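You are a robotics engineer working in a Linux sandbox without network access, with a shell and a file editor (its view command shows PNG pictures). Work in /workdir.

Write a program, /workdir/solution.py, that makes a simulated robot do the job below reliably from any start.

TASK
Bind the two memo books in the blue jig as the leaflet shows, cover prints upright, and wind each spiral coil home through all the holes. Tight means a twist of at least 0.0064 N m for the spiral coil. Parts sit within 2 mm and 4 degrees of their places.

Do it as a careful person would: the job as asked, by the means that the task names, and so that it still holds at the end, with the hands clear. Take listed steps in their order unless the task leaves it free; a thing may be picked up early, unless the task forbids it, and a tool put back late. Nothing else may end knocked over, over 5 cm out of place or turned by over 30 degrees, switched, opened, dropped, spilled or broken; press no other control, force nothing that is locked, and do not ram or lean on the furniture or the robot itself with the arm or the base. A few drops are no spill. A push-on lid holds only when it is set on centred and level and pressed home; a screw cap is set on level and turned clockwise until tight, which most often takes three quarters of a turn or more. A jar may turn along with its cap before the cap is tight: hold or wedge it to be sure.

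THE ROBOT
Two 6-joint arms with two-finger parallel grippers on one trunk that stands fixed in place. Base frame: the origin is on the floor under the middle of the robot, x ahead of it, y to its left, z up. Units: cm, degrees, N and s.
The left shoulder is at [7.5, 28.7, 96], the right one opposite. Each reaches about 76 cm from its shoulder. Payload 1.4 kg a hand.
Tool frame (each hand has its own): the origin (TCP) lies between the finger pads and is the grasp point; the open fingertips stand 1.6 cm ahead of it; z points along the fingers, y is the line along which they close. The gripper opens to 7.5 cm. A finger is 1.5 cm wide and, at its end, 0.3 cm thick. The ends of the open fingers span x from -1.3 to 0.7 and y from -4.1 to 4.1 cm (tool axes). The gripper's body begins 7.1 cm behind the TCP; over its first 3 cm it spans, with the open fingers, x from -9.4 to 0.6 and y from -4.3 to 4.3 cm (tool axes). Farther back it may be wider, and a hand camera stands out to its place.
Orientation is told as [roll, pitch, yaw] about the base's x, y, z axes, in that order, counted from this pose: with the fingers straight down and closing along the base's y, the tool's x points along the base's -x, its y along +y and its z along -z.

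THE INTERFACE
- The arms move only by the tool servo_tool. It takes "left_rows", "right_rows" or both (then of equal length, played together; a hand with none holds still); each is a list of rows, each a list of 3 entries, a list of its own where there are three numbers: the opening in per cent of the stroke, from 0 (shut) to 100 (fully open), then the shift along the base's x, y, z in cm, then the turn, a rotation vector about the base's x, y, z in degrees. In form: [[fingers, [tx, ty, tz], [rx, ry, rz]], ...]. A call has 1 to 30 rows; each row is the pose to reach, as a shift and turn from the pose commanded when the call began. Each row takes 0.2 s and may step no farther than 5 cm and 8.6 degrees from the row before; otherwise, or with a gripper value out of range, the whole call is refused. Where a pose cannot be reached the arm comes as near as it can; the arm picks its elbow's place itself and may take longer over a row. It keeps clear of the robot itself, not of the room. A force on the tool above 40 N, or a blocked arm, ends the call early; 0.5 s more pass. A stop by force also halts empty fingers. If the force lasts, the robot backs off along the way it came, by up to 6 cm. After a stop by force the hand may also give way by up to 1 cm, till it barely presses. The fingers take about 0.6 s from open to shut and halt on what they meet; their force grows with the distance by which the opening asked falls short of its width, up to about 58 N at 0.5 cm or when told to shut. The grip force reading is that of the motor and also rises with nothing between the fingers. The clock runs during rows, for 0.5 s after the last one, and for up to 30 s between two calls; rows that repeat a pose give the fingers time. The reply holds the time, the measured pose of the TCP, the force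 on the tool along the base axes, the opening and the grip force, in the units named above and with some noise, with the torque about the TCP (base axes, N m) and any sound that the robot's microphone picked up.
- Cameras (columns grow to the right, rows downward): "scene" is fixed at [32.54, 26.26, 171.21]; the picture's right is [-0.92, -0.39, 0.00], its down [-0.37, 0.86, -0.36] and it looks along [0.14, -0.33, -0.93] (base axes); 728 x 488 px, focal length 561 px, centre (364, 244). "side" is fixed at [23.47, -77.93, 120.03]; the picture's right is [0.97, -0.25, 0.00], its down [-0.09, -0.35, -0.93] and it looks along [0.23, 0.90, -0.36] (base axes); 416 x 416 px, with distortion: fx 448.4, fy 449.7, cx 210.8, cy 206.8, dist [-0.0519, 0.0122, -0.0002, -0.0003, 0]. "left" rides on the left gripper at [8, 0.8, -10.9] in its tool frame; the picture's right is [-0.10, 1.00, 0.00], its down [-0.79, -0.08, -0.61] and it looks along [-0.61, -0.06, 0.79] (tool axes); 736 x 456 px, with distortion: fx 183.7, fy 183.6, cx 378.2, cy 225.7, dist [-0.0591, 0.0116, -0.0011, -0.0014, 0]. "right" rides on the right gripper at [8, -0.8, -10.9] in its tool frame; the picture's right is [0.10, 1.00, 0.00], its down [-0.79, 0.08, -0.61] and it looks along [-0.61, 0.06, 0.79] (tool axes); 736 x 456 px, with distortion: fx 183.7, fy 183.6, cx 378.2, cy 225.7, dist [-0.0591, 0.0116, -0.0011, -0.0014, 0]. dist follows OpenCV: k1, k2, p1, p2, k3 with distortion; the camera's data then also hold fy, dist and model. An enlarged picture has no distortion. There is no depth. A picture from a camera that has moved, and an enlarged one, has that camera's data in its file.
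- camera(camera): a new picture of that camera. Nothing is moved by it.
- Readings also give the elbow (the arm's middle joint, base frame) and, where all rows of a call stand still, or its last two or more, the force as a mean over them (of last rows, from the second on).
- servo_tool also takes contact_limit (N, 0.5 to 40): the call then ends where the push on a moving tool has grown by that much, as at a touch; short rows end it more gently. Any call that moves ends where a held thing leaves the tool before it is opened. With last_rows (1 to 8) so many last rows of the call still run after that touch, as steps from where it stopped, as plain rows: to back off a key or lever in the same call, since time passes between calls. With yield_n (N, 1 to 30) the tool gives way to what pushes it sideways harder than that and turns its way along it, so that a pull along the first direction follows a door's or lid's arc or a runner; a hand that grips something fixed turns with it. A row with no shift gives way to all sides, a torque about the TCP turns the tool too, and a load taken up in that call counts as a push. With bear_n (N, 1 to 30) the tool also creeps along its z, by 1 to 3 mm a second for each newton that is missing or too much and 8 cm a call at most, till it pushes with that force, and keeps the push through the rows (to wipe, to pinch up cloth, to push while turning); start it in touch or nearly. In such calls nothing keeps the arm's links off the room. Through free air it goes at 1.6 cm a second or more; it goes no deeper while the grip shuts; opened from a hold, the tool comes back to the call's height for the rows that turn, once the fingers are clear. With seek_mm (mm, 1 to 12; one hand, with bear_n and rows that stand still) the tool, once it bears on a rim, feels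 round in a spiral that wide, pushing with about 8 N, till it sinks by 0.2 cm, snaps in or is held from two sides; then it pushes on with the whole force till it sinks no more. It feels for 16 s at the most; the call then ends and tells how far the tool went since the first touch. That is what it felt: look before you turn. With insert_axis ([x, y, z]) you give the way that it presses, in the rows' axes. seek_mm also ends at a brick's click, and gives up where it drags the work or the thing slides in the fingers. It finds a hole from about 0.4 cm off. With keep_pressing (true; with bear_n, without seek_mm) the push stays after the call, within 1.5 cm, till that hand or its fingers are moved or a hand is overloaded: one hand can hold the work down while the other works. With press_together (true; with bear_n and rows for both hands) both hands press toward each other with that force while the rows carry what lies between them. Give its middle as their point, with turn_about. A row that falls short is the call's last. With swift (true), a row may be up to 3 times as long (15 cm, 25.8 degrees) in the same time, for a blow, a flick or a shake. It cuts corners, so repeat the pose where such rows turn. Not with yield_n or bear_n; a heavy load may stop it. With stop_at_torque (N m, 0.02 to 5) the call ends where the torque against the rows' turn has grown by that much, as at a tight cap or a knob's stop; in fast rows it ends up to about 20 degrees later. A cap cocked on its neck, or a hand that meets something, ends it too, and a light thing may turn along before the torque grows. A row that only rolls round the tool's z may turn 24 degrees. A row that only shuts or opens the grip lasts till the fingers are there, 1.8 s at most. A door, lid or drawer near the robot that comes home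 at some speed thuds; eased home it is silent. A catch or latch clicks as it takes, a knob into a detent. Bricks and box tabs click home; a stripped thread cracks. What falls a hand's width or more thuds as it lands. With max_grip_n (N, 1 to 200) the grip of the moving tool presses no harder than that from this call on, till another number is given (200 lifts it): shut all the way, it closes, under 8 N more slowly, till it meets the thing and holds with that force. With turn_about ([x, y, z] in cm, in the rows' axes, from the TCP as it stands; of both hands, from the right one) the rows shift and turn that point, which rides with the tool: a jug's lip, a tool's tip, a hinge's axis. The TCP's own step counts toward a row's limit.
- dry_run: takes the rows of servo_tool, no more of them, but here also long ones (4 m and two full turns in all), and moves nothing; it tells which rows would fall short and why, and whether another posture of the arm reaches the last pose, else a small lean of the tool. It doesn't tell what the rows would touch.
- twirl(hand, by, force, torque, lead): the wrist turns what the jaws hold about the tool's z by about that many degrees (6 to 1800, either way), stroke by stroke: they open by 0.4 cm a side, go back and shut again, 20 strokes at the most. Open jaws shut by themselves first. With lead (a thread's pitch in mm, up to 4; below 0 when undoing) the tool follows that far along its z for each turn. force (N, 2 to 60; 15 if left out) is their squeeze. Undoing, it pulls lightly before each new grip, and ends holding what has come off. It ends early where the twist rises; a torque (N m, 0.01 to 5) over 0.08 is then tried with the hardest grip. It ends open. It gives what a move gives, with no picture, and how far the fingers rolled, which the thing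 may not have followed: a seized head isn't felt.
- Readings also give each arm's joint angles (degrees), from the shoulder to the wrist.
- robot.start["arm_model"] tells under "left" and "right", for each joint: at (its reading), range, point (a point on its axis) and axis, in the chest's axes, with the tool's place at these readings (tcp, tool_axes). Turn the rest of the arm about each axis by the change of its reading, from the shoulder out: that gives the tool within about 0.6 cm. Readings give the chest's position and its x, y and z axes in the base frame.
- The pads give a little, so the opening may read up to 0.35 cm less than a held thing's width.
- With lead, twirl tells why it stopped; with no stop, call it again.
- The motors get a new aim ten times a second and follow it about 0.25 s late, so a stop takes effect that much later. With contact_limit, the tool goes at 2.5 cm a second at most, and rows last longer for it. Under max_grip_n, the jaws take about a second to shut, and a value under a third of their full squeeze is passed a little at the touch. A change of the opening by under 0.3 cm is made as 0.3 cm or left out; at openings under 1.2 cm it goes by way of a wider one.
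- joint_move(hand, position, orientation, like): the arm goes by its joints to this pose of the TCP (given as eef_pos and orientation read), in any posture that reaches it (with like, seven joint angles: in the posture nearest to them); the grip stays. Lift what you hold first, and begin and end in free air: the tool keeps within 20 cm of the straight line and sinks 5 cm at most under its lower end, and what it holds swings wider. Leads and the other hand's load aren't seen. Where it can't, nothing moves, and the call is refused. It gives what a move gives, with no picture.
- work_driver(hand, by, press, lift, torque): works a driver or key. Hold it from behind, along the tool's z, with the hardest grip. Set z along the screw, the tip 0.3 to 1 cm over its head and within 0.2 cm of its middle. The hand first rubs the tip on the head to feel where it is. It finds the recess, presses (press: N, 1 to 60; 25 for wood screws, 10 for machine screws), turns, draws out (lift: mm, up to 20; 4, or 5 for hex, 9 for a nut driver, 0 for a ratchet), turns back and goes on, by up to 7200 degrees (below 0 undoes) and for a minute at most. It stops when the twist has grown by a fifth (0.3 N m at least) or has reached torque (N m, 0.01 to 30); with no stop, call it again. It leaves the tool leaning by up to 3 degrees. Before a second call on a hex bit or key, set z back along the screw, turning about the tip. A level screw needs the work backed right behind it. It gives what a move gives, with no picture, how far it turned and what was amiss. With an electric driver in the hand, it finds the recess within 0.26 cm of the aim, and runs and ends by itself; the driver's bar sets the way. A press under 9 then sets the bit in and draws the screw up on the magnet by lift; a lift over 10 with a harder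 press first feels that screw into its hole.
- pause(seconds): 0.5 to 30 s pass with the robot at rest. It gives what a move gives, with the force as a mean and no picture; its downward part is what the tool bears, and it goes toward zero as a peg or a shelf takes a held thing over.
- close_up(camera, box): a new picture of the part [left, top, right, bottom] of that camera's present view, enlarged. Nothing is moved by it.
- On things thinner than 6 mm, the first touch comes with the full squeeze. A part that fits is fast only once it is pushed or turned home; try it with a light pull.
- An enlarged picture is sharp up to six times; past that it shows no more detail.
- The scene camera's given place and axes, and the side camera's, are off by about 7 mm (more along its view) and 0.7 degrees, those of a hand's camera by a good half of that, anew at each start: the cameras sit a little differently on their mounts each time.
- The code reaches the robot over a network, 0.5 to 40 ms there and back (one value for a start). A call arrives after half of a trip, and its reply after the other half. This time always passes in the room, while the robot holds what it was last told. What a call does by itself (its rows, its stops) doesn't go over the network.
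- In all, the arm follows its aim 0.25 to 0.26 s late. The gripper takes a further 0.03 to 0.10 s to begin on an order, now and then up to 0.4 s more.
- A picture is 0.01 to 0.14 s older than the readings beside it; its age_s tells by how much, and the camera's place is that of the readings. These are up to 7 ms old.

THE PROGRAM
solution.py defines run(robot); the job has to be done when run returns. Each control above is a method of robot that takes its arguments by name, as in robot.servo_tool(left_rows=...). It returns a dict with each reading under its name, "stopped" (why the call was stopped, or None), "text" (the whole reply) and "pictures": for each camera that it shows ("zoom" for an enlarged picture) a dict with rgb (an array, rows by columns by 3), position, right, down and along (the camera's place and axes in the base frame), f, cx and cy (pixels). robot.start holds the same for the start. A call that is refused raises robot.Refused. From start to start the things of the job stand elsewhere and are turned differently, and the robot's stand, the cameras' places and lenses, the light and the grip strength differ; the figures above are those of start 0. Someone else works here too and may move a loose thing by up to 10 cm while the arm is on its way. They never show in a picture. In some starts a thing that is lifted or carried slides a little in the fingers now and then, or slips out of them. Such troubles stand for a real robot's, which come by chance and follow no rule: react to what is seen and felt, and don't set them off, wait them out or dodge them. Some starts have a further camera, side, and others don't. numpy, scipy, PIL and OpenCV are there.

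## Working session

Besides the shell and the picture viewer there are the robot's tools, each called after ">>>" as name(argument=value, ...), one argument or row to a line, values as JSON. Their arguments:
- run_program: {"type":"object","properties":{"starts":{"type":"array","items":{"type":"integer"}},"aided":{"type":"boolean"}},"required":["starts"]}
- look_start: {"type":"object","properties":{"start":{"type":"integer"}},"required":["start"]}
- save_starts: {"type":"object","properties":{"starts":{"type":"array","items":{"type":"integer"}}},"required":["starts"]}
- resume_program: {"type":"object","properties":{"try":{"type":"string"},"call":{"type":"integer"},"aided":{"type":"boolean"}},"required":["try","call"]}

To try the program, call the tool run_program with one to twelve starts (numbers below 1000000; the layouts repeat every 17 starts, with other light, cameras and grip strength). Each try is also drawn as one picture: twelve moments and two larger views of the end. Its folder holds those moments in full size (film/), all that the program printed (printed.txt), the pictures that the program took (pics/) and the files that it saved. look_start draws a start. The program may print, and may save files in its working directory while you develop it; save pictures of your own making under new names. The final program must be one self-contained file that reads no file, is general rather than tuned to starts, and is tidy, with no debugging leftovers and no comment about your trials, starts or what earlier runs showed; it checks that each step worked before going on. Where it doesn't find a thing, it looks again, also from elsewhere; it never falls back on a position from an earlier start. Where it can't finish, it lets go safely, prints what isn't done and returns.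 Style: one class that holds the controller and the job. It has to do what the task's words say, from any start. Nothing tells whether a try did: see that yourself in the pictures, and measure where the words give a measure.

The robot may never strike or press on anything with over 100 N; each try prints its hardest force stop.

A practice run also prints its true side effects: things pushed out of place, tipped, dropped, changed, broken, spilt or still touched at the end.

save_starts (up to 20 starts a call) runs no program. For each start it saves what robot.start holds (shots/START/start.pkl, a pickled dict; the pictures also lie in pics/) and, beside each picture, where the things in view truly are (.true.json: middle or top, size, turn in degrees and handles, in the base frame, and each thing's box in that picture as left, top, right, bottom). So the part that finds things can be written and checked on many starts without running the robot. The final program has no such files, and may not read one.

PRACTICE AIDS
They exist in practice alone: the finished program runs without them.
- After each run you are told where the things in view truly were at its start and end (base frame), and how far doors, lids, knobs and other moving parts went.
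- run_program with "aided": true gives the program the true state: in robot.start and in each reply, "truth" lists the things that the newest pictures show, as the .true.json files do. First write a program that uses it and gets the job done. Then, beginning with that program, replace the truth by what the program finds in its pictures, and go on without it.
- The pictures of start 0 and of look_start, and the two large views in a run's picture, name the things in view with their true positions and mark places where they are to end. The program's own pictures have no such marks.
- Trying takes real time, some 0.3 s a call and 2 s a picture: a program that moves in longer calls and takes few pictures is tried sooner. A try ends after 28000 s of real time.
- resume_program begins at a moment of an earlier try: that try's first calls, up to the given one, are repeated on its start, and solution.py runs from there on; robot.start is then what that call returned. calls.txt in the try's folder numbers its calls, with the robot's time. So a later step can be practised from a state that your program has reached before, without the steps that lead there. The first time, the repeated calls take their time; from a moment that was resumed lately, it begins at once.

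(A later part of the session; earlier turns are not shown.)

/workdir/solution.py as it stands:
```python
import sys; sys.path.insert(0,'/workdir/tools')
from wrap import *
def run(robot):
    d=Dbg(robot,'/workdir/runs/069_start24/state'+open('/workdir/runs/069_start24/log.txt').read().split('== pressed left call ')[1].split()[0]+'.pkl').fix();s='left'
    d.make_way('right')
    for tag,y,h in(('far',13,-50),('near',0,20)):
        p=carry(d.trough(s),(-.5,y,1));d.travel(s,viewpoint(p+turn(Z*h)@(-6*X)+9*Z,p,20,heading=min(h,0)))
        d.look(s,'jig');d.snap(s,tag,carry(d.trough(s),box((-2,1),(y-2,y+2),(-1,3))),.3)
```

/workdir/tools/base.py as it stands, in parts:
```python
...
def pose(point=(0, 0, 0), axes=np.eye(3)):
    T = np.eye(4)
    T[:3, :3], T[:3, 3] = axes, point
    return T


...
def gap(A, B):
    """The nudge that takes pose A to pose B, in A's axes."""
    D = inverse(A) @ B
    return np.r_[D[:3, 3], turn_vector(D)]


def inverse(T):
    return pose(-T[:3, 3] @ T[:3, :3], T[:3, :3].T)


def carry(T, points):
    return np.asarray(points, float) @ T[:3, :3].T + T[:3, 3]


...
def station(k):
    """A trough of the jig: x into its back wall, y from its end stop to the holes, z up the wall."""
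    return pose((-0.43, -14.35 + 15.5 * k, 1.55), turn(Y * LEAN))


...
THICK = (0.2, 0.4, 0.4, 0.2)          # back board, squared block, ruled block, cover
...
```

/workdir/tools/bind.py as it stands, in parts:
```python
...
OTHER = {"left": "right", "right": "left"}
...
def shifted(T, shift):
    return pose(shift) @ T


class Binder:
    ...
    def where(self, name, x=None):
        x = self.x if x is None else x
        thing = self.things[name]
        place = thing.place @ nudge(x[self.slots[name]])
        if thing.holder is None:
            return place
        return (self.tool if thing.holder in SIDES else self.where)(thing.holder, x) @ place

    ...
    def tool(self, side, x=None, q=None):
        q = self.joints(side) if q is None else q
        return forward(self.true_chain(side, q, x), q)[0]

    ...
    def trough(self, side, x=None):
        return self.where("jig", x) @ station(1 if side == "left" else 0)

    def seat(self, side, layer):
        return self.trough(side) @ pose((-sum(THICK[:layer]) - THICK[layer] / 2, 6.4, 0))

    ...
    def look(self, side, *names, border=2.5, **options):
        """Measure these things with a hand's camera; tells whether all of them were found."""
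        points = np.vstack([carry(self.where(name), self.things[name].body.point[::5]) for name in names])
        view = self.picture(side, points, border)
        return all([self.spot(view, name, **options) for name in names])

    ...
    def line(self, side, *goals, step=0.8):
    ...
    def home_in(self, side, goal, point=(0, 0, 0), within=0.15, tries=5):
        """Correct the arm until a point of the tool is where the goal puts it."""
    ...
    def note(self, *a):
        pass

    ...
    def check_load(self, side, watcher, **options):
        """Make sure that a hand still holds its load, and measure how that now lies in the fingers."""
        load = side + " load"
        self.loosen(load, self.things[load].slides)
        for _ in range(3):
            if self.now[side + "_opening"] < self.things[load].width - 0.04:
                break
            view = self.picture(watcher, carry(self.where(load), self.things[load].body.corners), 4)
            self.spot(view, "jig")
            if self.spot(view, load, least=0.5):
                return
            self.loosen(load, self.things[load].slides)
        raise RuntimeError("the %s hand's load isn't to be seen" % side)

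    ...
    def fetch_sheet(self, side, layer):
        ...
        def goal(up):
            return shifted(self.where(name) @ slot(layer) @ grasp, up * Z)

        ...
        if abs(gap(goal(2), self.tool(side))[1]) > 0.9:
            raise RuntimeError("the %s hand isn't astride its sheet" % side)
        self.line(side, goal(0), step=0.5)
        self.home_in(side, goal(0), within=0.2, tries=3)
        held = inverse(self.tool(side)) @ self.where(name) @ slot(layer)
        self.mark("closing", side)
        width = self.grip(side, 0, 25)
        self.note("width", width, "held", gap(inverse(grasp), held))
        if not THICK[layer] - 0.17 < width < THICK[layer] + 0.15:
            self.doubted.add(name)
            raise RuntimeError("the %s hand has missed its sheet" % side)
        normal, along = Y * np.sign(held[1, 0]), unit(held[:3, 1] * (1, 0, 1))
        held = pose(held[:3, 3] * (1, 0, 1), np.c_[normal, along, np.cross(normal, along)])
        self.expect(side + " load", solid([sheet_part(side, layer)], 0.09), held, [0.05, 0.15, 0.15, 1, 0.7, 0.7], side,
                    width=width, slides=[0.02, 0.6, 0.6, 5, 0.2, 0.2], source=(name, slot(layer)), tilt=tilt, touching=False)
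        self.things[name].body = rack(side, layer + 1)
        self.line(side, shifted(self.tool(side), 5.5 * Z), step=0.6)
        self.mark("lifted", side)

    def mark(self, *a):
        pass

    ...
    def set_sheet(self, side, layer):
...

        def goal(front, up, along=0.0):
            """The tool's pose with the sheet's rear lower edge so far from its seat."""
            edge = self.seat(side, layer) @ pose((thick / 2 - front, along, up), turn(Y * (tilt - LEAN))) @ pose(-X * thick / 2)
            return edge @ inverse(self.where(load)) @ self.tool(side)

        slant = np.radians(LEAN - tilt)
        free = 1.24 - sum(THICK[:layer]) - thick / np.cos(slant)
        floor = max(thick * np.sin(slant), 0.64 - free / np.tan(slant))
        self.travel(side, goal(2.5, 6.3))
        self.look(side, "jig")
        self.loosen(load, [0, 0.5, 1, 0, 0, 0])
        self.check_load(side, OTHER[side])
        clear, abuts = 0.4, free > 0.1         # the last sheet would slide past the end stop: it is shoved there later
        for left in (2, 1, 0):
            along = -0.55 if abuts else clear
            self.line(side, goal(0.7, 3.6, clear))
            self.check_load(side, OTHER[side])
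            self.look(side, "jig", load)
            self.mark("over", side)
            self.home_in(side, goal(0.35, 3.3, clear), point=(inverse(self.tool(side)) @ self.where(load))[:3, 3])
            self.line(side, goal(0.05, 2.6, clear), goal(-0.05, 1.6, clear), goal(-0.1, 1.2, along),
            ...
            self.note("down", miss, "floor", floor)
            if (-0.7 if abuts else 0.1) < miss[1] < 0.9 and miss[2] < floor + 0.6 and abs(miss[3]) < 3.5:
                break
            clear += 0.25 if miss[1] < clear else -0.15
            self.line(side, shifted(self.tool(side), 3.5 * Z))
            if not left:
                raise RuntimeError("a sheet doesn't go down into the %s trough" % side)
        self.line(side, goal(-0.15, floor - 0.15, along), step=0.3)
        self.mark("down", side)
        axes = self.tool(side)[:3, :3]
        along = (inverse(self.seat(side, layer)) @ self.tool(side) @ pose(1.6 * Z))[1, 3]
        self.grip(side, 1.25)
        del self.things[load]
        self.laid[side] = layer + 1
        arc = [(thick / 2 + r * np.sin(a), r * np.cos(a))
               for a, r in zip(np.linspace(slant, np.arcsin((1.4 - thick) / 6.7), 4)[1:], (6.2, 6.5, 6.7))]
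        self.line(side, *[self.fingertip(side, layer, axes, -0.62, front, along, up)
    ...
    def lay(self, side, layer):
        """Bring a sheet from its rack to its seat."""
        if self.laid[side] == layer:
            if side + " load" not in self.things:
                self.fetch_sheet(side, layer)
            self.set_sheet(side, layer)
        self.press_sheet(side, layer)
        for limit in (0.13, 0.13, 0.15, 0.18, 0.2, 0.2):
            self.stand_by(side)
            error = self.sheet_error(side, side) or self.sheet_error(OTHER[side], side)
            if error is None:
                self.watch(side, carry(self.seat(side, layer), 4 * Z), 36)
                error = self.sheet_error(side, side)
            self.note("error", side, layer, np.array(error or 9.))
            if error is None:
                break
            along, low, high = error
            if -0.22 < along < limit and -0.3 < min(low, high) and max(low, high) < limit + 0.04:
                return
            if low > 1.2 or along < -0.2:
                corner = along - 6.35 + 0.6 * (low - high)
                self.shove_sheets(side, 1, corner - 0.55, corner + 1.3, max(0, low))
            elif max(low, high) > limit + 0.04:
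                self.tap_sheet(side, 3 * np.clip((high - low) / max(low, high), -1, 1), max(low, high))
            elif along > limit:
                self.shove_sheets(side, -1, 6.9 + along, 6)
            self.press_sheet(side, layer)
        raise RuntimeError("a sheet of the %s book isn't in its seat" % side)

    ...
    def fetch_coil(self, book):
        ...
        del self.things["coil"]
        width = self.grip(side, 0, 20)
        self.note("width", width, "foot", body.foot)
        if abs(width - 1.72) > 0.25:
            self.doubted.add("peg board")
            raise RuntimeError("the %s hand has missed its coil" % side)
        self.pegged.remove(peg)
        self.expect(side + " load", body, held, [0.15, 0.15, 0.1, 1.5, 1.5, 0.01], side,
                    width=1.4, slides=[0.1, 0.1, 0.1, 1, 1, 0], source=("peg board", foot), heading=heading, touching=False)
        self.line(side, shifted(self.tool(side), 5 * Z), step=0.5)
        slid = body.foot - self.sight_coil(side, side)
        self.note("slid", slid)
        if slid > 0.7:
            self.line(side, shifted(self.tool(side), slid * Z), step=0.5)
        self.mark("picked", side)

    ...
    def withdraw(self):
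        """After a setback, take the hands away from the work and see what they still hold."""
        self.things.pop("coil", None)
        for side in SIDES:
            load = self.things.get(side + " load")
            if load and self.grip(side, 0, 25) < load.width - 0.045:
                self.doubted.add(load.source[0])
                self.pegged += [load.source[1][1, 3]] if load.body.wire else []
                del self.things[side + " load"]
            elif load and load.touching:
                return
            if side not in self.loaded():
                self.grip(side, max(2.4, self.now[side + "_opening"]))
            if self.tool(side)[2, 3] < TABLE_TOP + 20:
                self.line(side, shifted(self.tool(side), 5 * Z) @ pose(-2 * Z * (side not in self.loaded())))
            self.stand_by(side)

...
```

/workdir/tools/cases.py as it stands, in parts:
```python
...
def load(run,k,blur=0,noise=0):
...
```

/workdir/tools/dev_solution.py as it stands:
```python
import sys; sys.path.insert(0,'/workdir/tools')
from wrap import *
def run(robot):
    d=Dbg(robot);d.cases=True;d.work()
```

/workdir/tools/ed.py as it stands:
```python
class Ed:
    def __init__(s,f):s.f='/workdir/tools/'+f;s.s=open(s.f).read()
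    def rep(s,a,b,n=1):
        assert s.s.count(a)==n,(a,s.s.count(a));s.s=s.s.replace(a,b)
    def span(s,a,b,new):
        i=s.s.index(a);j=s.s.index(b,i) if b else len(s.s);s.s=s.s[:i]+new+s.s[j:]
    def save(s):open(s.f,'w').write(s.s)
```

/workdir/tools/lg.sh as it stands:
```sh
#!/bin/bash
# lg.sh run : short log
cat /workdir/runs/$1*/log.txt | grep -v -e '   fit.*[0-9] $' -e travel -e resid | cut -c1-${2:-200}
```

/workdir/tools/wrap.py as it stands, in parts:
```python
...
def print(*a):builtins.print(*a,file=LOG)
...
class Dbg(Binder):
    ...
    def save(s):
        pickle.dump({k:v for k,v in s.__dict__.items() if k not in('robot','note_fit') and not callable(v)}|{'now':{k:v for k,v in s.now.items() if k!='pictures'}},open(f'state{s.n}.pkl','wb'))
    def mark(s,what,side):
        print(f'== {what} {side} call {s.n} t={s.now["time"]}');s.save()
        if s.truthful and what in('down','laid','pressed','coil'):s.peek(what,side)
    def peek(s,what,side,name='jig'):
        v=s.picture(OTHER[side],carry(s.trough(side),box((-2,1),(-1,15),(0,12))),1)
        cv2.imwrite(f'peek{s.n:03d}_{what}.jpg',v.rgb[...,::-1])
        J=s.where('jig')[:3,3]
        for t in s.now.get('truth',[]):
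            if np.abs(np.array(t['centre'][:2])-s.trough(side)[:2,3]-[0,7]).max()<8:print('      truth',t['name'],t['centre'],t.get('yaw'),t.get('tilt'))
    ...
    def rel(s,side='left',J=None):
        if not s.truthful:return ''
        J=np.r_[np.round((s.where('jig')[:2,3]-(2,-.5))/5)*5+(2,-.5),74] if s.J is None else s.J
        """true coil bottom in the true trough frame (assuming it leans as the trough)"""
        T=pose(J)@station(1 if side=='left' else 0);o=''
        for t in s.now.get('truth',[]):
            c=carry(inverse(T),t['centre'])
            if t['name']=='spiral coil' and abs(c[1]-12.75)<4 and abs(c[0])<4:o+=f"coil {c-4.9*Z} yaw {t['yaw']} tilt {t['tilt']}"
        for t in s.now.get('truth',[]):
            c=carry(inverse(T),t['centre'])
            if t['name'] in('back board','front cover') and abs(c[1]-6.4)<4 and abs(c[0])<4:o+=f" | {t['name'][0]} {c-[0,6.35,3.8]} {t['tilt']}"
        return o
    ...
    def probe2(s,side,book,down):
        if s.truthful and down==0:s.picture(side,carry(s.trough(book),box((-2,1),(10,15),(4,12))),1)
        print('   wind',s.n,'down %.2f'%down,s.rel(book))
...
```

```bash
cd /workdir/runs; grep -h '   width' 05[0-9]_*/log.txt 06*/log.txt | awk '{print $2}' | sort -n | uniq -c | tr '\n' ';'; echo; head -c 1500 069_start55/calls.txt; echo; for d in 069_*; do echo $d; grep -e '^   down' -e '^   error' $d/log.txt | cut -c1-62 | sed 's/  */ /g'| tr '\n' ' ' | sed 's/error/\n   error/g' | head -12; echo; done | head -60
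```

```text
      3 0.0;     20 0.06;     22 0.07;      8 0.08;      4 0.09;      1 0.1;      1 0.12;      3 0.14;      4 0.33;     45 0.34;      8 0.35;      2 1.68;      9 1.7;      4 1.71;      4 1.72;      1 1.73;
1 2.5 s servo_tool
2 2.5 s camera
3 2.5 s close_up
4 5.0 s servo_tool
5 5.0 s camera
6 5.1 s close_up
7 6.6 s servo_tool
8 6.6 s camera
9 6.9 s close_up
10 11.8 s servo_tool
11 11.8 s camera
12 15.8 s servo_tool
13 15.8 s close_up
14 17.1 s servo_tool
15 17.1 s close_up
16 22.7 s servo_tool
17 22.7 s camera
18 23.4 s close_up
19 27.3 s servo_tool
20 27.3 s camera
21 33.7 s servo_tool
22 33.8 s close_up
23 35.1 s servo_tool
24 35.1 s close_up
25 41.1 s servo_tool
26 41.1 s camera
27 41.9 s close_up
28 46.4 s servo_tool
29 50.7 s servo_tool
30 50.8 s camera
31 51.3 s close_up
32 55.6 s servo_tool
33 56.8 s servo_tool
34 63.9 s servo_tool
35 64.6 s servo_tool
36 64.6 s close_up
37 66.5 s servo_tool
38 66.5 s close_up
39 68.6 s servo_tool
40 70.6 s servo_tool
41 71.7 s servo_tool
42 73.5 s servo_tool
43 76.4 s servo_tool
44 79.0 s servo_tool
45 79.1 s close_up
46 79.3 s close_up
47 81.3 s servo_tool
48 81.3 s close_up
49 81.6 s close_up
50 83.0 s servo_tool
51 86.9 s servo_tool
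52 87.0 s close_up
53 88.7 s servo_tool
54 90.0 s servo_tool
55 93.8 s servo_tool
56 95.0 s servo_tool
57 96.2 s servo_tool
58 96.2 s close_up
59 98.5 s servo_tool
60 100.9 s servo_tool
61 103.6 s servo_tool
62 109.5 s servo_tool
63 109.5 s close_up
64 112.7 s servo_tool
65 119.3 s servo_tool
66 120.1 s servo_tool
67 120.1 s close_up
68 122.0 s servo_tool
69 122.0 s close_up
70 123.4 s servo_tool
71 125.1 s servo_tool
72 127.0 s servo_tool
73 129.5 s servo_tool
74 132.5 s servo_tool
75 135.9 s servo_tool
7
069_start24
 down [ 0.04 0.39 1.65 3.1 -29.71 -0.37] floor 0.1  down [ -0. 0.53 1.6 4.36 -29.63 -0.68] floor 0.1  down [ -0.35 0.51 0.39 2.01 -27.87 0.97] floor 0.1  
   error left 0 [ 0.84 -0.03 0.02]  
   error left 0 [ 0.84 -0.03 0.05]  
   error left 0 [ 0.83 -0.04 0.05]  
   error left 0 [ 0.84 -0.04 0.04]  
   error left 0 [ 0.83 -0.06 0.03]  
   error left 0 [ 0.84 -0.05 0.04]  
   error left 0 [ 0.86 -0.05 0.05]  
   error left 0 [ 0.86 -0.01 0.04]  
   error left 0 [ 0.83 -0.05 0.05]  
   error left 0 [ 0.84 -0.04 0.04]  
   error left 0 [ 0.87 -0.04 0.09]  

069_start26
 down [ -0.29 -0.16 0.18 1.32 -28.25 0.55] floor 0.1  
   error left 0 [ 0.06 -0.06 -0.06]  down [ -0.19 0.19 0.39 1.45 -28.81 1.04] floor 0.1  
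   error right 0 [ 0.06 -0.11 -0.08]  down [ -0.05 -0.07 0.31 0.67 -28.74 0.24] floor 0.19  
   error left 1 [-0.03 -0.06 -0.03]  down [ -0.27 0.18 0.28 0.74 -28.3 0.68] floor 0.19  
   error right 1 [ 0.09 -0.04 -0.06]  down [ -0.17 -0.08 0.47 1.54 -28.5 0.63] floor 0.31  
   error left 2 [-0.03 -0.09 -0.12]  down [ -0.34 0.23 0.67 1.16 -28.68 0.76] floor 0.31  
   error right 2 [-0.02 -0.12 -0.04]  down [ 0.12 0.46 1.53 3.58 -29.4 0.03] floor 0.62  down [ 0.1 0.14 0.84 -0.15 -28.75 0.11] floor 0.62  
   error left 3 [ 0.12 -0.08 -0.05]  down [ -0.18 0.16 0.65 -0.71 -28.37 -0.24] floor 0.62  
   error right 3 [ 0.03 -0.05 -0.06] 
069_start35
 down [ -0.14 -0.11 0.26 0.73 -28.43 0.43] floor 0.1  
   error left 0 [ 0.05 -0.04 0.03]  down [ -0.37 0.31 0.55 1.03 -28.52 0.93] floor 0.1  
   error right 0 [ 0.05 -0.05 -0.06]  down [ -0.04 0.03 0.24 1.64 -28.59 0.76] floor 0.19  
   error left 1 [ 0.02 -0.05 -0. ]  down [ -0.33 0.24 0.52 1.29 -28.66 1.01] floor 0.19  
   error right 1 [ 0.07 -0.03 -0.02]  down [ -0.04 0.03 0.36 1.59 -28.38 0.78] floor 0.31  
   error left 2 [-0.04 -0.08 -0.04]  down [ -0.29 0.33 0.43 1.46 -28.4 0.58] floor 0.31  
   error right 2 [-0.06 -0.02 0.02]  down [ 0.18 0.53 1.75 1.33 -29.4 0.09] floor 0.62  down [ 0.01 0.13 0.78 -0.5 -28.85 -0.52] floor 0.62  
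   error left 3 [ 0.13 -0.06 -0.03]  
   error left 3 [ 0.06 -0.07 -0.03]  down [ -0.04 0.58 1.91 -0.02 -29.21 -0.09] floor 0.62  down [ -0.17 0.19 0.62 -0.71 -28.45 -0.06] floor 0.62  
   error right 3 [ 0.01 -0.06 -0.06] 
069_start37
 down [ -0.31 -0.05 0.39 1.01 -28.12 0.77] floor 0.1  
   error left 0 [ 0.1 -0.02 0.03]  down [ -0.38 0.28 0.28 1.2 -28.25 1.16] floor 0.1  
   error right 0 [ 0.01 -0.03 -0.02]  down [ -0.12 -0.11 0.22 0.7 -28.15 0.57] floor 0.19  
   error left 1 [ 0.01 -0.08 -0.03]  down [ -0.33 0.26 0.41 1.13 -28.35 1.08] floor 0.19  
   error right 1 [-0.02 -0.03 -0.02]  down [ -0.08 -0.08 0.3 0.7 -28.6 0.46] floor 0.31  
   error left 2 [-0.02 -0.09 -0.05]  down [ -0.39 0.42 0.41 1.65 -28.32 0.64] floor 0.31  
   error right 2 [-0. -0.04 -0.04]  down [ 0.09 0.44 1.89 1.42 -29.2 0.39] floor 0.62  down [ -0.08 -0.04 0.87 -0.45 -28.64 -0.1 ] floor 0.62  down [ 0.05 0.44 1.87 1.54 -29.29 0.09] floor 0.62  down [ -0.01 0.09 0.74 -0.74 -28.58 -0.14] floor 0.62  down [ 0. 0.85 0.7 0.37 -28.59 0.09] floor 0.62  
   error left 3 [ 0.91 -0.06 -0.03]  
   error left 3 [ 0.81 -0.07 -0.03]  
   error left 3 [ 0.81 -0.07 -0.03]  
   error left 3 [ 0.81 -0.07 -0.04]  
   error left 3 [ 0.8 -0.08 -0.04]  

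069_start53
 down [ -0.18 0.24 1.71 3.61 -29.19 -0.47] floor 0.1  down [ -0.37 0.52 0.42 2.14 -27.93 0.92] floor 0.1  
   error left 0 [0.82 0.13 0.05]  
   error left 0 [0.8 0.2 0.07]  
   error left 0 [1.06 0.14 0.04]  
   error left 0 [0.82 0.89 0.92]  
   error left 0 [0.89 0.89 0.91]  
   error left 0 [0.96 0.92 0.96]  
   error left 0 [0.92 0.91 0.92]  
   error left 0 [0.93 0.92 0.94]  
   error left 0 [0.93 0.9 0.92]  
```

```bash
cd /workdir/tools; cp bind.py bind_v8.py; python3 - <<'E'
from ed import Ed
e=Ed('bind.py')
e.span("        clear, abuts = 0.4, free > 0.1","        self.mark(\"down\", side)",'''        along = 0.05
        for left in (3, 2, 1, 0):
            self.line(side, goal(0.7, 3.6, along))
            self.check_load(side, OTHER[side])
            self.look(side, "jig", load)
            self.mark("over", side)
            self.home_in(side, goal(0.35, 3.3, along), point=(inverse(self.tool(side)) @ self.where(load))[:3, 3])
            self.line(side, goal(0, 2.8, along), goal(-0.15, 1.6, along), goal(-0.15, floor + 0.1, along), step=0.3)
            self.look(side, "jig", load)
            self.check_load(side, OTHER[side])
            miss = gap(self.seat(side, layer), self.where(load))
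            self.note("down", miss, "floor", floor, "along", along)
            self.mark("try", side)
            if -0.22 < miss[1] < 0.32 and miss[2] < floor + 0.6 and abs(miss[3]) < 3.5:
                break
            along = np.clip(along - 0.7 * (miss[1] - 0.05), -0.4, 0.45)
            self.line(side, shifted(self.tool(side), 3.5 * Z))
            if not left:
                raise RuntimeError("a sheet doesn't go down between the stops of the %s trough" % side)
        self.line(side, goal(-0.15, floor - 0.15, along - (miss[1] > 0.1) * 0.25), step=0.3)
''')
e.rep("def goal(front, up, along=0.0):","def goal(front, up, along=0.0):")
e.rep('''if self.now[side + "_opening"] < self.things[load].width - 0.04:''','''if self.now[side + "_opening"] < self.things[load].width:''')
e.rep("< load.width - 0.045:","< load.width:")
e.rep("if not THICK[layer] - 0.17 < width < THICK[layer] + 0.15:","least = THICK[layer] - 0.175\n        if not least < width < THICK[layer] + 0.15:")
e.rep("width=width, slides=[0.02","width=least, slides=[0.02")
e.rep("width=1.4, slides","width=1.3, slides")
e.rep("for limit in (0.13, 0.13, 0.15, 0.18, 0.2, 0.2):","for limit in (0.17, 0.17, 0.19, 0.22, 0.24):")
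e.rep("if -0.22 < along < limit and","if -0.22 < along < limit + 0.07 and")
e.rep("            elif along > limit:\n","            else:\n")
e.save()
e=Ed('wrap.py')
e.rep("        if s.truthful and what in('down','laid','pressed','coil'):s.peek(what,side)\n","        if what=='try' and 'truth' in s.now:print('      true',s.sheets(side))\n")
e.rep("    def peek(s,what","""    def sheets(s,side):
        J=np.r_[np.round((s.where('jig')[:2,3]-(2,-.5))/5)*5+(2,-.5),74];T=pose(J)@station(1 if side=='left' else 0)
        b=carry(inverse(s.trough(side))@s.where(side+' load'),(0,0,3.8))-[0,6.4,3.8]
        for t in s.now.get('truth',[]):
            c=carry(inverse(T),t['centre'])-[0,6.4,3.8]
            if t['name']==('back board','squared block','ruled block','front cover')[s.laid[side]] and abs(c[0])<5 and abs(c[1])<4:return c,'belief',b
    def peek(s,what""")
e.rep("        if not s.truthful:return ''\n","        if 'truth' not in s.now:return ''\n")
e.rep("        if s.truthful and down==0:","        if 'truth' in s.now and down==0:")
e.save()
E
cp dev_solution.py ../solution.py; export OMP_NUM_THREADS=1 OPENBLAS_NUM_THREADS=1; timeout 500 python3 fake.py 0-1 | tail -5
```

```text
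0 [(62, 0, 0), (48, 20, 16), (45, -25, -8), (47, -4, 13)] Both books are bound. 15s
1 [(52, 4, 0), (38, 26, -6), (35, -17, -3), (35, 9, -23)] Both books are bound. 14s
```

>>> run_program(
  starts=[72,70,71,41,44,45],
  aided=true,
)

```text
start 72: the program ran to its end; ended at 1094 s after 534 calls; force stops 0; side effects: none; picture: runs/071_start72/film.png
truly, at the start (base frame, cm): back board middle [49.7, 32.0, 78.4], turned -87.0 degrees; squared block middle [46.1, 31.8, 78.4], turned -87.0 degrees; ruled block middle [42.5, 31.6, 78.4], turned -87.0 degrees; front cover middle [38.9, 31.4, 78.4], turned -87.0 degrees; back board middle [56.1, -10.1, 78.4], turned -80.0 degrees; squared block middle [52.5, -10.7, 78.4], turned -80.0 degrees; ruled block middle [49.0, -11.4, 78.4], turned -80.0 degrees; front cover middle [45.5, -12.0, 78.4], turned -80.0 degrees; spiral coil middle [44.6, 11.0, 80.1], turned -98.0 degrees; spiral coil middle [43.5, 3.1, 80.1], turned -98.0 degrees; sheet rack middle [44.3, 31.7, 75.3], turned -87.0 degrees; peg board middle [44.0, 7.0, 76.1], turned -98.0 degrees; type galley middle [51.5, -65.5, 74.4], turned -90.0 degrees; parts bin middle [22.0, 64.0, 109.3], turned 0.0 degrees; sheet rack middle [50.8, -11.0, 75.3], turned -80.0 degrees
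truly, at the end (base frame, cm): back board middle [62.4, 17.1, 79.3], turned -90.0 degrees; squared block middle [62.1, 17.0, 79.4], turned -90.0 degrees; ruled block middle [61.7, 17.0, 79.5], turned -90.0 degrees; front cover middle [61.4, 17.0, 79.6], turned -90.0 degrees; back board middle [62.4, 1.6, 79.3], turned -90.0 degrees; squared block middle [62.1, 1.6, 79.4], turned -90.0 degrees; ruled block middle [61.7, 1.6, 79.5], turned -90.0 degrees; front cover middle [61.4, 1.6, 79.6], turned -90.0 degrees; spiral coil middle [62.3, 23.3, 81.0], turned -102.0 degrees; spiral coil middle [62.3, 8.0, 81.0], turned -99.0 degrees; sheet rack middle [44.0, 31.6, 75.3], turned -87.0 degrees; sheet rack middle [50.4, -11.2, 75.3], turned -81.0 degrees; peg board middle [44.0, 7.0, 76.1], turned -97.0 degrees; leaflet middle [78.2, 13.5, 87.3], turned -78.0 degrees; parts bin middle [22.0, 64.0, 109.3], turned 0.0 degrees
Both books are bound.

start 70: the program ran to its end; ended at 239 s after 157 calls; force stops 0; side effects: none; picture: runs/071_start70/film.png
truly, at the start (base frame, cm): back board middle [35.5, 33.0, 78.4], turned -87.0 degrees; squared block middle [31.9, 32.8, 78.4], turned -87.0 degrees; ruled block middle [28.3, 32.6, 78.4], turned -87.0 degrees; front cover middle [24.7, 32.4, 78.4], turned -87.0 degrees; back board middle [35.5, -7.5, 78.4], turned -71.0 degrees; squared block middle [32.1, -8.6, 78.4], turned -71.0 degrees; ruled block middle [28.7, -9.8, 78.4], turned -71.0 degrees; front cover middle [25.3, -11.0, 78.4], turned -71.0 degrees; spiral coil middle [26.1, 16.6, 80.1], turned -83.0 degrees; spiral coil middle [27.0, 8.7, 80.1], turned -83.0 degrees; sheet rack middle [30.4, -9.2, 75.3], turned -71.0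 degrees; sheet rack middle [30.1, 32.7, 75.3], turned -87.0 degrees; peg board middle [26.6, 12.7, 76.1], turned -83.0 degrees; leaflet middle [67.2, 5.8, 87.3], turned -89.0 degrees
truly, at the end (base frame, cm): back board middle [47.4, 17.0, 79.3], turned -90.0 degrees; squared block middle [32.0, 32.8, 78.4], turned -86.0 degrees; ruled block middle [28.4, 32.6, 78.4], turned -86.0 degrees; front cover middle [24.8, 32.4, 78.4], turned -86.0 degrees; back board middle [35.6, -7.7, 78.4], turned -71.0 degrees; squared block middle [32.2, -8.6, 78.4], turned -71.0 degrees; ruled block middle [28.7, -9.8, 78.4], turned -71.0 degrees; front cover middle [25.3, -10.9, 78.4], turned -71.0 degrees; spiral coil middle [26.1, 16.6, 80.1], turned -83.0 degrees; spiral coil middle [27.0, 8.7, 80.1], turned -83.0 degrees; sheet rack middle [30.5, -9.2, 75.3], turned -71.0 degrees; sheet rack middle [30.2, 32.7, 75.3], turned -86.0 degrees; peg board middle [26.6, 12.7, 76.1], turned -83.0 degrees; leaflet middle [67.2, 5.8, 87.3], turned -89.0 degrees
call 86 TROUBLE the right hand's load isn't to be seen
call 103 TROUBLE the right hand's load isn't to be seen
call 120 TROUBLE the right hand's load isn't to be seen
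call 141 TROUBLE the right hand's load isn't to be seen
Stopped: the right hand's load isn't to be seen. Not done: laying the back board of the right book; laying the squared block of the left book; laying the squared block of the right book; laying the ruled block of the left book; laying the ruled block of the right book; laying the cover of the left book; laying the cover of the right book; binding the left book; binding the right book.

start 71: the program ran to its end; ended at 1008 s after 493 calls; force stops 0; side effects: none; picture: runs/071_start71/film.png
truly, at the start (base frame, cm): back board middle [43.8, 23.6, 78.4], turned -103.0 degrees; squared block middle [40.3, 24.5, 78.4], turned -103.0 degrees; ruled block middle [36.8, 25.3, 78.4], turned -103.0 degrees; front cover middle [33.3, 26.1, 78.4], turned -103.0 degrees; back board middle [45.8, -8.8, 78.4], turned -63.0 degrees; squared block middle [42.6, -10.5, 78.4], turned -63.0 degrees; ruled block middle [39.4, -12.1, 78.4], turned -63.0 degrees; front cover middle [36.2, -13.8, 78.4], turned -63.0 degrees; spiral coil middle [36.0, 10.2, 80.1], turned -119.0 degrees; spiral coil middle [32.2, 3.2, 80.1], turned -119.0 degrees; sheet rack middle [38.5, 24.8, 75.3], turned -103.0 degrees; peg board middle [34.1, 6.7, 76.1], turned -119.0 degrees; type galley middle [41.5, -65.5, 74.4], turned -90.0 degrees; sheet rack middle [41.0, -11.3, 75.3], turned -63.0 degrees; leaflet middle [70.2, 13.4, 87.3], turned -89.0 degrees; parts bin middle [12.0, 64.0, 109.3], turned 0.0 degrees
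truly, at the end (base frame, cm): back board middle [52.3, 17.1, 79.3], turned -90.0 degrees; squared block middle [52.1, 17.0, 79.4], turned -90.0 degrees; ruled block middle [51.7, 17.0, 79.5], turned -90.0 degrees; front cover middle [51.4, 17.0, 79.6], turned -90.0 degrees; back board middle [52.3, 1.7, 79.3], turned -90.0 degrees; squared block middle [52.1, 1.6, 79.4], turned -90.0 degrees; ruled block middle [51.7, 1.6, 79.5], turned -90.0 degrees; front cover middle [51.4, 1.7, 79.6], turned -90.0 degrees; spiral coil middle [52.3, 23.3, 81.0], turned -105.0 degrees; spiral coil middle [52.3, 8.0, 81.0], turned -75.0 degrees; sheet rack middle [38.3, 24.9, 75.3], turned -102.0 degrees; sheet rack middle [40.7, -11.5, 75.3], turned -64.0 degrees; peg board middle [34.2, 6.6, 76.1], turned -119.0 degrees; leaflet middle [70.2, 13.4, 87.3], turned -89.0 degrees; parts bin middle [12.0, 64.0, 109.3], turned 0.0 degrees
Both books are bound.

start 41: the program ran to its end; ended at 1047 s after 450 calls; force stops 0; side effects: none; picture: runs/071_start41/film.png
truly, at the start (base frame, cm): back board middle [39.8, 31.9, 78.4], turned -101.0 degrees; squared block middle [36.3, 32.5, 78.4], turned -101.0 degrees; ruled block middle [32.7, 33.2, 78.4], turned -101.0 degrees; front cover middle [29.2, 33.9, 78.4], turned -101.0 degrees; back board middle [36.3, -14.9, 78.4], turned -126.0 degrees; squared block middle [33.4, -12.7, 78.4], turned -126.0 degrees; ruled block middle [30.5, -10.6, 78.4], turned -126.0 degrees; front cover middle [27.7, -8.5, 78.4], turned -126.0 degrees; spiral coil middle [35.3, 15.7, 80.1], turned -100.0 degrees; spiral coil middle [33.9, 7.8, 80.1], turned -100.0 degrees; sheet rack middle [34.5, 32.9, 75.3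], turned -101.0 degrees; sheet rack middle [32.0, -11.7, 75.3], turned -126.0 degrees; peg board middle [34.6, 11.7, 76.1], turned -100.0 degrees; leaflet middle [67.1, 14.2, 87.3], turned -92.0 degrees
truly, at the end (base frame, cm): back board middle [47.4, 17.1, 79.3], turned -90.0 degrees; squared block middle [36.3, 32.5, 78.4], turned -101.0 degrees; ruled block middle [32.7, 33.2, 78.4], turned -101.0 degrees; front cover middle [29.2, 33.9, 78.4], turned -101.0 degrees; back board middle [36.3, -14.9, 78.4], turned -126.0 degrees; squared block middle [33.4, -12.7, 78.4], turned -126.0 degrees; ruled block middle [30.5, -10.6, 78.4], turned -126.0 degrees; front cover middle [27.7, -8.5, 78.4], turned -126.0 degrees; spiral coil middle [35.3, 15.7, 80.1], turned -100.0 degrees; spiral coil middle [33.9, 7.8, 80.1], turned -100.0 degrees; sheet rack middle [32.0, -11.7, 75.3], turned -126.0 degrees; sheet rack middle [34.5, 32.9, 75.3], turned -101.0 degrees; peg board middle [34.6, 11.7, 76.1], turned -100.0 degrees; leaflet middle [67.1, 14.2, 87.3], turned -92.0 degrees
call 152 TROUBLE a sheet of the left book isn't in its seat
call 251 TROUBLE a sheet of the left book isn't in its seat
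call 345 TROUBLE a sheet of the left book isn't in its seat
call 441 TROUBLE a sheet of the left book isn't in its seat
Stopped: a sheet of the left book isn't in its seat. Not done: laying the back board of the left book; laying the back board of the right book; laying the squared block of the left book; laying the squared block of the right book; laying the ruled block of the left book; laying the ruled block of the right book; laying the cover of the left book; laying the cover of the right book; binding the left book; binding the right book.

start 44: the program ran to its end; ended at 959 s after 479 calls; force stops 0; side effects: none; picture: runs/071_start44/film.png
truly, at the start (base frame, cm): back board middle [42.5, 27.4, 78.4], turned -106.0 degrees; squared block middle [39.1, 28.4, 78.4], turned -106.0 degrees; ruled block middle [35.6, 29.4, 78.4], turned -106.0 degrees; front cover middle [32.1, 30.3, 78.4], turned -106.0 degrees; back board middle [43.2, -5.5, 78.4], turned -87.0 degrees; squared block middle [39.6, -5.6, 78.4], turned -87.0 degrees; ruled block middle [36.0, -5.8, 78.4], turned -87.0 degrees; front cover middle [32.4, -6.0, 78.4], turned -87.0 degrees; spiral coil middle [37.7, 15.0, 80.1], turned -62.0 degrees; spiral coil middle [41.5, 8.0, 80.1], turned -62.0 degrees; sheet rack middle [37.3, 28.9, 75.3], turned -106.0 degrees; peg board middle [39.6, 11.5, 76.1], turned -62.0 degrees; type galley middle [41.5, -65.5, 74.4], turned -90.0 degrees; sheet rack middle [37.8, -5.7, 75.3], turned -87.0 degrees
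truly, at the end (base frame, cm): back board middle [52.4, 17.1, 79.3], turned -90.0 degrees; squared block middle [52.1, 17.0, 79.4], turned -90.0 degrees; ruled block middle [51.7, 17.0, 79.5], turned -90.0 degrees; front cover middle [51.4, 17.0, 79.6], turned -90.0 degrees; back board middle [52.4, 1.7, 79.3], turned -90.0 degrees; squared block middle [52.1, 1.6, 79.4], turned -90.0 degrees; ruled block middle [51.7, 1.6, 79.5], turned -90.0 degrees; front cover middle [51.4, 1.6, 79.6], turned -90.0 degrees; spiral coil middle [52.3, 23.3, 81.0], turned -61.0 degrees; spiral coil middle [52.3, 8.0, 81.0], turned -76.0 degrees; sheet rack middle [37.2, 28.9, 75.3], turned -105.0 degrees; sheet rack middle [37.6, -5.7, 75.3], turned -87.0 degrees; peg board middle [39.7, 11.4, 76.1], turned -62.0 degrees; parts bin middle [12.0, 64.0, 109.3], turned 0.0 degrees
Both books are bound.

start 45: the program ran to its end; ended at 965 s after 485 calls; force stops 0; side effects: none; picture: runs/071_start45/film.png
truly, at the start (base frame, cm): back board middle [46.8, 29.7, 78.4], turned -74.0 degrees; squared block middle [43.4, 28.7, 78.4], turned -74.0 degrees; ruled block middle [39.9, 27.7, 78.4], turned -74.0 degrees; front cover middle [36.5, 26.7, 78.4], turned -74.0 degrees; back board middle [44.5, -18.5, 78.4], turned -99.0 degrees; squared block middle [41.0, -18.0, 78.4], turned -99.0 degrees; ruled block middle [37.4, -17.4, 78.4], turned -99.0 degrees; front cover middle [33.8, -16.9, 78.4], turned -99.0 degrees; spiral coil middle [38.1, 1.9, 80.1], turned -127.0 degrees; spiral coil middle [33.3, -4.5, 80.1], turned -127.0 degrees; peg board middle [35.7, -1.3, 76.1], turned -127.0 degrees; sheet rack middle [41.6, 28.1, 75.3], turned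 -74.0 degrees; sheet rack middle [39.2, -17.7, 75.3], turned -99.0 degrees
truly, at the end (base frame, cm): back board middle [52.3, 12.1, 79.3], turned -90.0 degrees; squared block middle [52.1, 12.0, 79.4], turned -90.0 degrees; ruled block middle [51.7, 12.0, 79.5], turned -90.0 degrees; front cover middle [51.4, 12.0, 79.6], turned -90.0 degrees; back board middle [52.4, -3.3, 79.3], turned -90.0 degrees; squared block middle [52.1, -3.4, 79.4], turned -90.0 degrees; ruled block middle [51.7, -3.4, 79.5], turned -90.0 degrees; front cover middle [51.4, -3.4, 79.6], turned -90.0 degrees; spiral coil middle [52.3, 18.4, 81.0], turned -110.0 degrees; spiral coil middle [52.3, 3.0, 81.0], turned -80.0 degrees; sheet rack middle [38.8, -17.7, 75.3], turned -100.0 degrees; sheet rack middle [41.6, 28.1, 75.3], turned -74.0 degrees; peg board middle [35.7, -1.4, 76.1], turned -127.0 degrees; leaflet middle [71.5, -5.3, 87.3], turned -87.0 degrees; parts bin middle [12.0, 59.0, 109.3], turned 0.0 degrees
Both books are bound.
```

```bash
cd /workdir/runs; grep -h -A2 -e '^   down' 071_*/log.txt | grep -e down -e true | sed 's/array//g;s/  */ /g' | paste - - | cut -c1-150 | awk 'NR%1==0' | head -48; echo; ../tools/lg.sh 071_start41 130 | grep -n -e error -e BAD -e touch | head -14
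```

```text
 down [ -0.14 -0.04 0.46 0.77 -28.45 0.43] floor 0.1 along 0.05	 true (([-1.99, -0.05, -0.14]), 'belief', ([-2.05, -0.09, -0. ]))
 down [ -0.08 0.1 0.31 0.09 -28.88 -0.09] floor 0.1 along 0.05	 true (([-2.06, 0.05, -0.26]), 'belief', ([-2.01, 0.09, -0.16]))
 down [ 0.04 -0.06 0.13 -0.02 -28.65 -0.32] floor 0.1 along 0.05	 true (([-2.06, 0.05, -0.26]), 'belief', ([-1.89, -0.05, -0.33]))
 down [ 0.06 0.09 0.25 -0.02 -28.73 0.04] floor 0.19 along 0.05	 true (([-2.3 , 0.05, -0.12]), 'belief', ([-2.16, 0.09, -0.22]))
 down [ 0.04 -0.04 0.12 0.09 -28.61 0.04] floor 0.19 along 0.05	 true (([-2.25, 0.05, -0.31]), 'belief', ([-2.18, -0.04, -0.34]))
 down [ 0.1 0.12 0.27 -0.24 -28.82 0.18] floor 0.31 along 0.05	 true (([-2.74, 0.05, -0.03]), 'belief', ([-2.54, 0.14, -0.2 ]))
 down [ 0.04 -0.03 0.47 0.05 -28.63 -0.17] floor 0.31 along 0.05	 true (([-2.67, 0.05, 0.09]), 'belief', ([-2.58, -0.03, 0.01]))
 down [ 0.08 0.08 0.75 -0.42 -28.57 -0.08] floor 0.62 along 0.05	 true (([-2.96, 0.05, 0.43]), 'belief', ([-2.83, 0.11, 0.29]))
 down [ 0.18 -0.06 0.53 -0.18 -28.82 -0.11] floor 0.62 along 0.05	 true (([-3.04, 0.05, 0.3 ]), 'belief', ([-2.76, -0.05, 0.06]))
 down [ -0.04 0.09 0.2 0.12 -28.49 0.25] floor 0.1 along 0.05	 true (([-2.06, 0.05, -0.26]), 'belief', ([-1.95, 0.08, -0.26]))
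 down [ 0.06 -0.05 0.22 0.09 -28.4 -0.28] floor 0.1 along 0.05	 true (([-1.99, 0.05, -0.14]), 'belief', ([-1.85, -0.05, -0.24]))
 down [ 0.02 0.06 0.21 -0.28 -28.52 0.16] floor 0.19 along 0.05	 true (([-2.27, 0.05, -0.22]), 'belief', ([-2.2 , 0.07, -0.26]))
 down [ 0.05 -0.04 0.22 0.18 -28.43 0.02] floor 0.19 along 0.05	 true (([-2.3 , 0.05, -0.12]), 'belief', ([-2.16, -0.05, -0.24]))
 down [ 0. 0.07 0.37 -0.14 -28.36 -0.02] floor 0.31 along 0.05	 true (([-2.74, 0.05, -0.03]), 'belief', ([-2.6 , 0.08, -0.09]))
 down [ 0.06 -0.02 0.23 0.34 -28.39 -0.24] floor 0.31 along 0.05	 true (([-2.71, 0.05, -0.13]), 'belief', ([-2.55, -0.04, -0.23]))
 down [ 0.01 0.08 0.72 0.04 -28.5 0.03] floor 0.62 along 0.05	 true (([-2.94, 0.05, 0.33]), 'belief', ([-2.9 , 0.07, 0.26]))
 down [ 0.07 -0.04 0.73 -0.02 -28.6 -0.32] floor 0.62 along 0.05	 true (([-2.94, 0.05, 0.33]), 'belief', ([-2.85, -0.04, 0.27]))
 down [ -0.08 0. 0.51 0.7 -28.68 0.22] floor 0.1 along 0.05	 true (([-2.01, 0.05, -0.04]), 'belief', ([-2. , -0.05, 0.04]))
 down [ 0.07 0.05 0.24 -0.63 -29.16 0.24] floor 0.1 along 0.05	 true (([-2.01, 0.05, -0.04]), 'belief', ([-1.88, 0.09, -0.24]))
 down [ -0.02 0.07 0.1 -0.25 -28.41 -0.2 ] floor 0.1 along 0.05	 true (([-2.03, 0.05, -0.36]), 'belief', ([-1.93, 0.09, -0.35]))
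 down [ 0.02 0.1 0.26 0.07 -28.94 0.09] floor 0.19 along 0.05	 true (([-2.3 , 0.05, -0.12]), 'belief', ([-2.22, 0.09, -0.21]))
 down [ 0.05 -0. 0.12 -0.22 -28.87 -0.19] floor 0.19 along 0.05	 true (([-2.25, 0.05, -0.31]), 'belief', ([-2.18, 0.01, -0.35]))
 down [ 0.01 0.11 0.46 0.19 -29.13 -0.26] floor 0.31 along 0.05	 true (([-2.76, 0.05, 0.07]), 'belief', ([-2.64, 0.1 , -0.02]))
 down [ 0.01 0.08 0.34 -0.14 -28.86 -0.1 ] floor 0.31 along 0.05	 true (([-2.74, 0.15, -0.03]), 'belief', ([-2.62, 0.09, -0.13]))
 down [ 0.02 0.1 0.91 0.17 -29.31 -0.04] floor 0.62 along 0.05	 true (([-3.06, 0.05, 0.4 ]), 'belief', ([-2.94, 0.09, 0.42]))
 down [ 0.04 0.09 0.82 0.05 -29.01 0.06] floor 0.62 along 0.05	 true (([-3.06, 0.15, 0.4 ]), 'belief', ([-2.9 , 0.08, 0.34]))
 down [ 0.02 0.09 0.19 0.08 -32.48 0.15] floor 0.11 along 0.05	 true (([-2.25, 0.05, -0.31]), 'belief', ([-2.12, 0.08, -0.4 ]))
 down [ -0.01 0.09 0.07 -0.25 -40.78 -0.1 ] floor 0.13 along 0.05	 true (([-2.63, 0.15, -0.83]), 'belief', ([-2.59, 0.11, -0.85]))
 down [ 0.04 0.09 0.27 -0.08 -32.71 0.27] floor 0.22 along 0.05	 true (([-2.47, 0.05, -0.27]), 'belief', ([-2.41, 0.09, -0.33]))
 down [ 0.13 -0.16 0.06 -0.29 -40.95 -0.19] floor 0.26 along 0.05	 true (([-2.97, 0.05, -0.71]), 'belief', ([-2.76, -0.14, -0.87]))
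 down [ 0.04 0.09 0.24 0.05 -28.62 0.3 ] floor 0.31 along 0.05	 true (([-2.69, 0.05, -0.22]), 'belief', ([-2.58, 0.08, -0.22]))
 down [ 0.1 -0. 0.36 0.03 -36.63 -0.27] floor 0.46 along 0.05	 true (([-3.1 , 0.05, -0.23]), 'belief', ([-2.97, 0. , -0.39]))
 down [ 0.22 0.26 0.45 0.17 -28.74 0.47] floor 0.62 along 0.05	 true (([-2.98, 0.05, 0.11]), 'belief', ([-2.71, 0.24, -0.02]))
 down [ 0.11 -0.07 0.75 -0.38 -36.78 -0.2 ] floor 0.65 along 0.05	 true (([-3.4 , 0.05, 0.1 ]), 'belief', ([-3.27, -0.04, -0. ]))

20:   error left 0 [0.21 0.25 0.57]
21:   touch 0.38 left [ 1.66  3.17  1.66  0.87  1.66 -0.5   1.66  0.5   1.66  2.8 ]
24:   error left 0 [0.22 0.18 0.57]
25:   touch 0.0 left [ 2.06  3.17  2.06  0.87  2.06 -0.5   2.06  0.5   2.06  2.8 ]
28:   error left 0 [0.21 0.29 0.58]
29:   touch 0.47 left [ 1.5   3.18  1.5   0.88  1.5  -0.5   1.5   0.5   1.5   2.8 ]
32:   error left 0 [0.2  0.35 0.61]
33:   touch 0.41 left [ 1.26  3.21  1.26  0.91  1.26 -0.5   1.26  0.5   1.26  2.8 ]
36:   error left 0 [0.22 0.21 0.55]
37:   touch 0.17 left [ 1.87  3.15  1.87  0.85  1.87 -0.5   1.87  0.5   1.87  2.8 ]
43:   error left 0 [0.21 0.35 0.6 ]
44:   touch 0.4 left [ 1.23  3.2   1.23  0.9   1.23 -0.5   1.23  0.5   1.23  2.8 ]
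47:   error left 0 [0.2  0.4  0.61]
48:   touch 0.42 left [ 1.04  3.21  1.04  0.91  1.04 -0.5   1.04  0.5   1.04  2.8 ]
```

```bash
cd /workdir/runs; grep -n -A22 '== lifted right' 071_start70/log.txt | cut -c1-170 | head -26; grep -B12 -m1 '^   error' 071_start41/log.txt | cut -c1-170
```

```text
76:== lifted right call 74 t=123.3
77-   travel right room 1.51 need 1.31 0 4 q [ 37.23  32.75  86.98  34.14  74.94 -51.9 ]
78-   fit34 r jig [ 0.16  0.04  0.28 -0.03 -0.19 -0.18] sd [0.02 0.02 0.03 0.14 0.2  0.08] share 0.70 surprise 1 
79-   fit35 l jig [ 0.06  0.03  0.06  0.11  0.1  -0.03] sd [0.09 0.13 0.12 0.17 0.34 0.17] share 0.56 surprise 1 
80-   fit36 l right load [-0.01  0.1   0.04  0.52 -0.93  0.47] sd [0.09 0.21 0.17 0.47 0.23 0.17] share 0.94 surprise 2 
81-   fit37 l jig [-0.02  0.01  0.    0.04  0.18 -0.01] sd [0.09 0.12 0.12 0.18 0.34 0.15] share 0.50 surprise 1 
82-   fit38 l right load [ 0.11  0.   -0.1  -0.24 -0.24 -0.12] sd [0.09 0.19 0.18 0.39 0.21 0.16] share 0.92 surprise 2 
83-   fit39 r jig [ 0.04 -0.03  0.07 -0.09 -0.05 -0.11] sd [0.02 0.02 0.05 0.18 0.22 0.09] share 0.51 surprise 1 
84-   fit40 r right load [-0.03 -0.03 -0.06 -0.06  0.89 -0.13] sd [0.13 0.53 0.92 3.67 0.7  0.38] share 0.74 surprise 9 
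85-== over right call 80 t=128.7
86-   fit41 r jig [-0.13  0.08  0.01 -0.02  0.01  0.14] sd [0.02 0.02 0.04 0.15 0.23 0.1 ] share 0.52 surprise 2 
87-   fit42 r right load [ 0.01 -0.   -0.01  0.02  0.11 -0.01] sd [0.61 3.62 2.63 4.29 1.08 1.59] share 0.19 surprise 0 BAD
88-   fit43 l jig [-0.02  0.01  0.02  0.01  0.12 -0.04] sd [0.06 0.09 0.09 0.17 0.31 0.11] share 0.62 surprise 0 
89-   fit44 l right load [ 0.    0.03  0.26 -0.7   0.09 -0.27] sd [0.83 2.02 1.48 2.75 1.47 1.43] share 0.26 surprise 1 BAD
90-   fit45 l jig [-0.01  0.02  0.03 -0.02  0.07 -0.  ] sd [0.06 0.09 0.09 0.17 0.31 0.11] share 0.63 surprise 0 
91-   fit46 l right load [ 0.01  0.01  0.27 -1.11  0.15 -0.27] sd [0.83 2.01 1.47 2.76 1.49 1.43] share 0.28 surprise 1 BAD
92-   fit47 l jig [-0.01  0.02  0.01  0.02  0.07 -0.01] sd [0.06 0.09 0.09 0.17 0.31 0.11] share 0.63 surprise 0 
93-   second fit 0.15 0.28 0.59 [-0.37  0.91  1.27  1.01  2.15  0.37]
94-   fit48 l right load [-0.37  0.91  1.27  1.01  2.15  0.37] sd [0.22 0.53 0.47 0.65 0.36 0.39] share 0.59 surprise 88 BAD
95-   TROUBLE the right hand's load isn't to be seen
96-   travel left room 6.24 need 2.0 0 0 q [  0.22 -17.23 113.51  57.49  63.54 -48.23]
97-   travel right room 0.87 need 0.18 0 0 q [ 40.34  -0.72 102.03  47.75  84.36  -6.65]
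98-   travel right room 1.51 need 1.36 0 0 q [ 37.14  32.92  85.79  35.56  74.9  -51.4 ]
   down [ -0.14  -0.04   0.46   0.77 -28.45   0.43] floor 0.1 along 0.05
== try left call 53 t=85.2
      true (array([-1.99, -0.05, -0.14]), 'belief', array([-2.05, -0.09, -0.  ]))
== down left call 54 t=87.2
== laid left call 56 t=93.0
   plan press 0.02 [14, 28, 0]
   travel left room 1.47 need 1.3 0 0 q [ 13.59  22.11 107.81  29.99  66.21 -74.06]
   fit29 l jig [ 0.01 -0.06  0.08 -0.1  -0.09 -0.01] sd [0.01 0.02 0.04 0.23 0.33 0.07] share 0.74 surprise 1 
== pressed left call 62 t=102.9
   travel left room 2.9 need 1.74 0 0 q [  1.9  -16.29 113.89  58.98  65.94 -41.7 ]
   fit30 l jig [ 0.18  0.02  0.06  0.09 -0.03  0.09] sd [0.04 0.04 0.05 0.16 0.37 0.11] share 0.81 surprise 1 
   fit31 l left sheet [ 0.02  0.12  0.41  1.43  0.21 -0.09] sd [0.24 0.14 0.11 0.39 0.86 0.76] share 0.80 surprise 2 
   error left 0 [0.21 0.25 0.57]
```

```bash
cd /workdir; cat tools/fm.py | head -20; python3 - <<'E'
import cv2,numpy as np
f=['runs/071_start41/fit031.jpg','runs/071_start70/fit042.jpg','runs/071_start70/fit044.jpg','runs/071_start70/fit048.jpg']
ims=[cv2.imread(x) for x in f];print([i.shape for i in ims])
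ims=[cv2.resize(i,(640,400)) for i in ims]
cv2.imwrite('v/a.png',np.vstack([np.hstack(ims[:2]),np.hstack(ims[2:])]))
E
```

```text
import sys,glob,cv2,numpy as np
# fm.py run cols scale pattern|numbers...
run=sorted(glob.glob(f'/workdir/runs/{sys.argv[1]}*'))[0];cols=int(sys.argv[2]);sc=float(sys.argv[3]);fs=[]
for a in sys.argv[4:]:
    if a.replace('-','').isdigit():
        r=[int(v) for v in a.split('-')];fs+=[f'{run}/fit{k:03d}.jpg' for k in range(r[0],r[-1]+1)]
    else:fs+=sorted(glob.glob(f'{run}/{a}'))
M=[]
for f in fs:
    im=cv2.imread(f)
    if im is None:continue
    k=min(736/im.shape[1],456/im.shape[0])*sc;im=cv2.resize(im,None,fx=k,fy=k,interpolation=cv2.INTER_AREA)
    m=np.zeros((int(456*sc)+2,int(736*sc)+2,3),'u1');m[:im.shape[0],:im.shape[1]]=im;M.append(m)
M+=[M[0]*0]*(-len(M)%cols)
cv2.imwrite('/workdir/v/a.png',np.vstack([np.hstack(M[i:i+cols]) for i in range(0,len(M),cols)]))
[(454, 736, 3), (454, 736, 3), (454, 736, 3), (454, 736, 3)]
```

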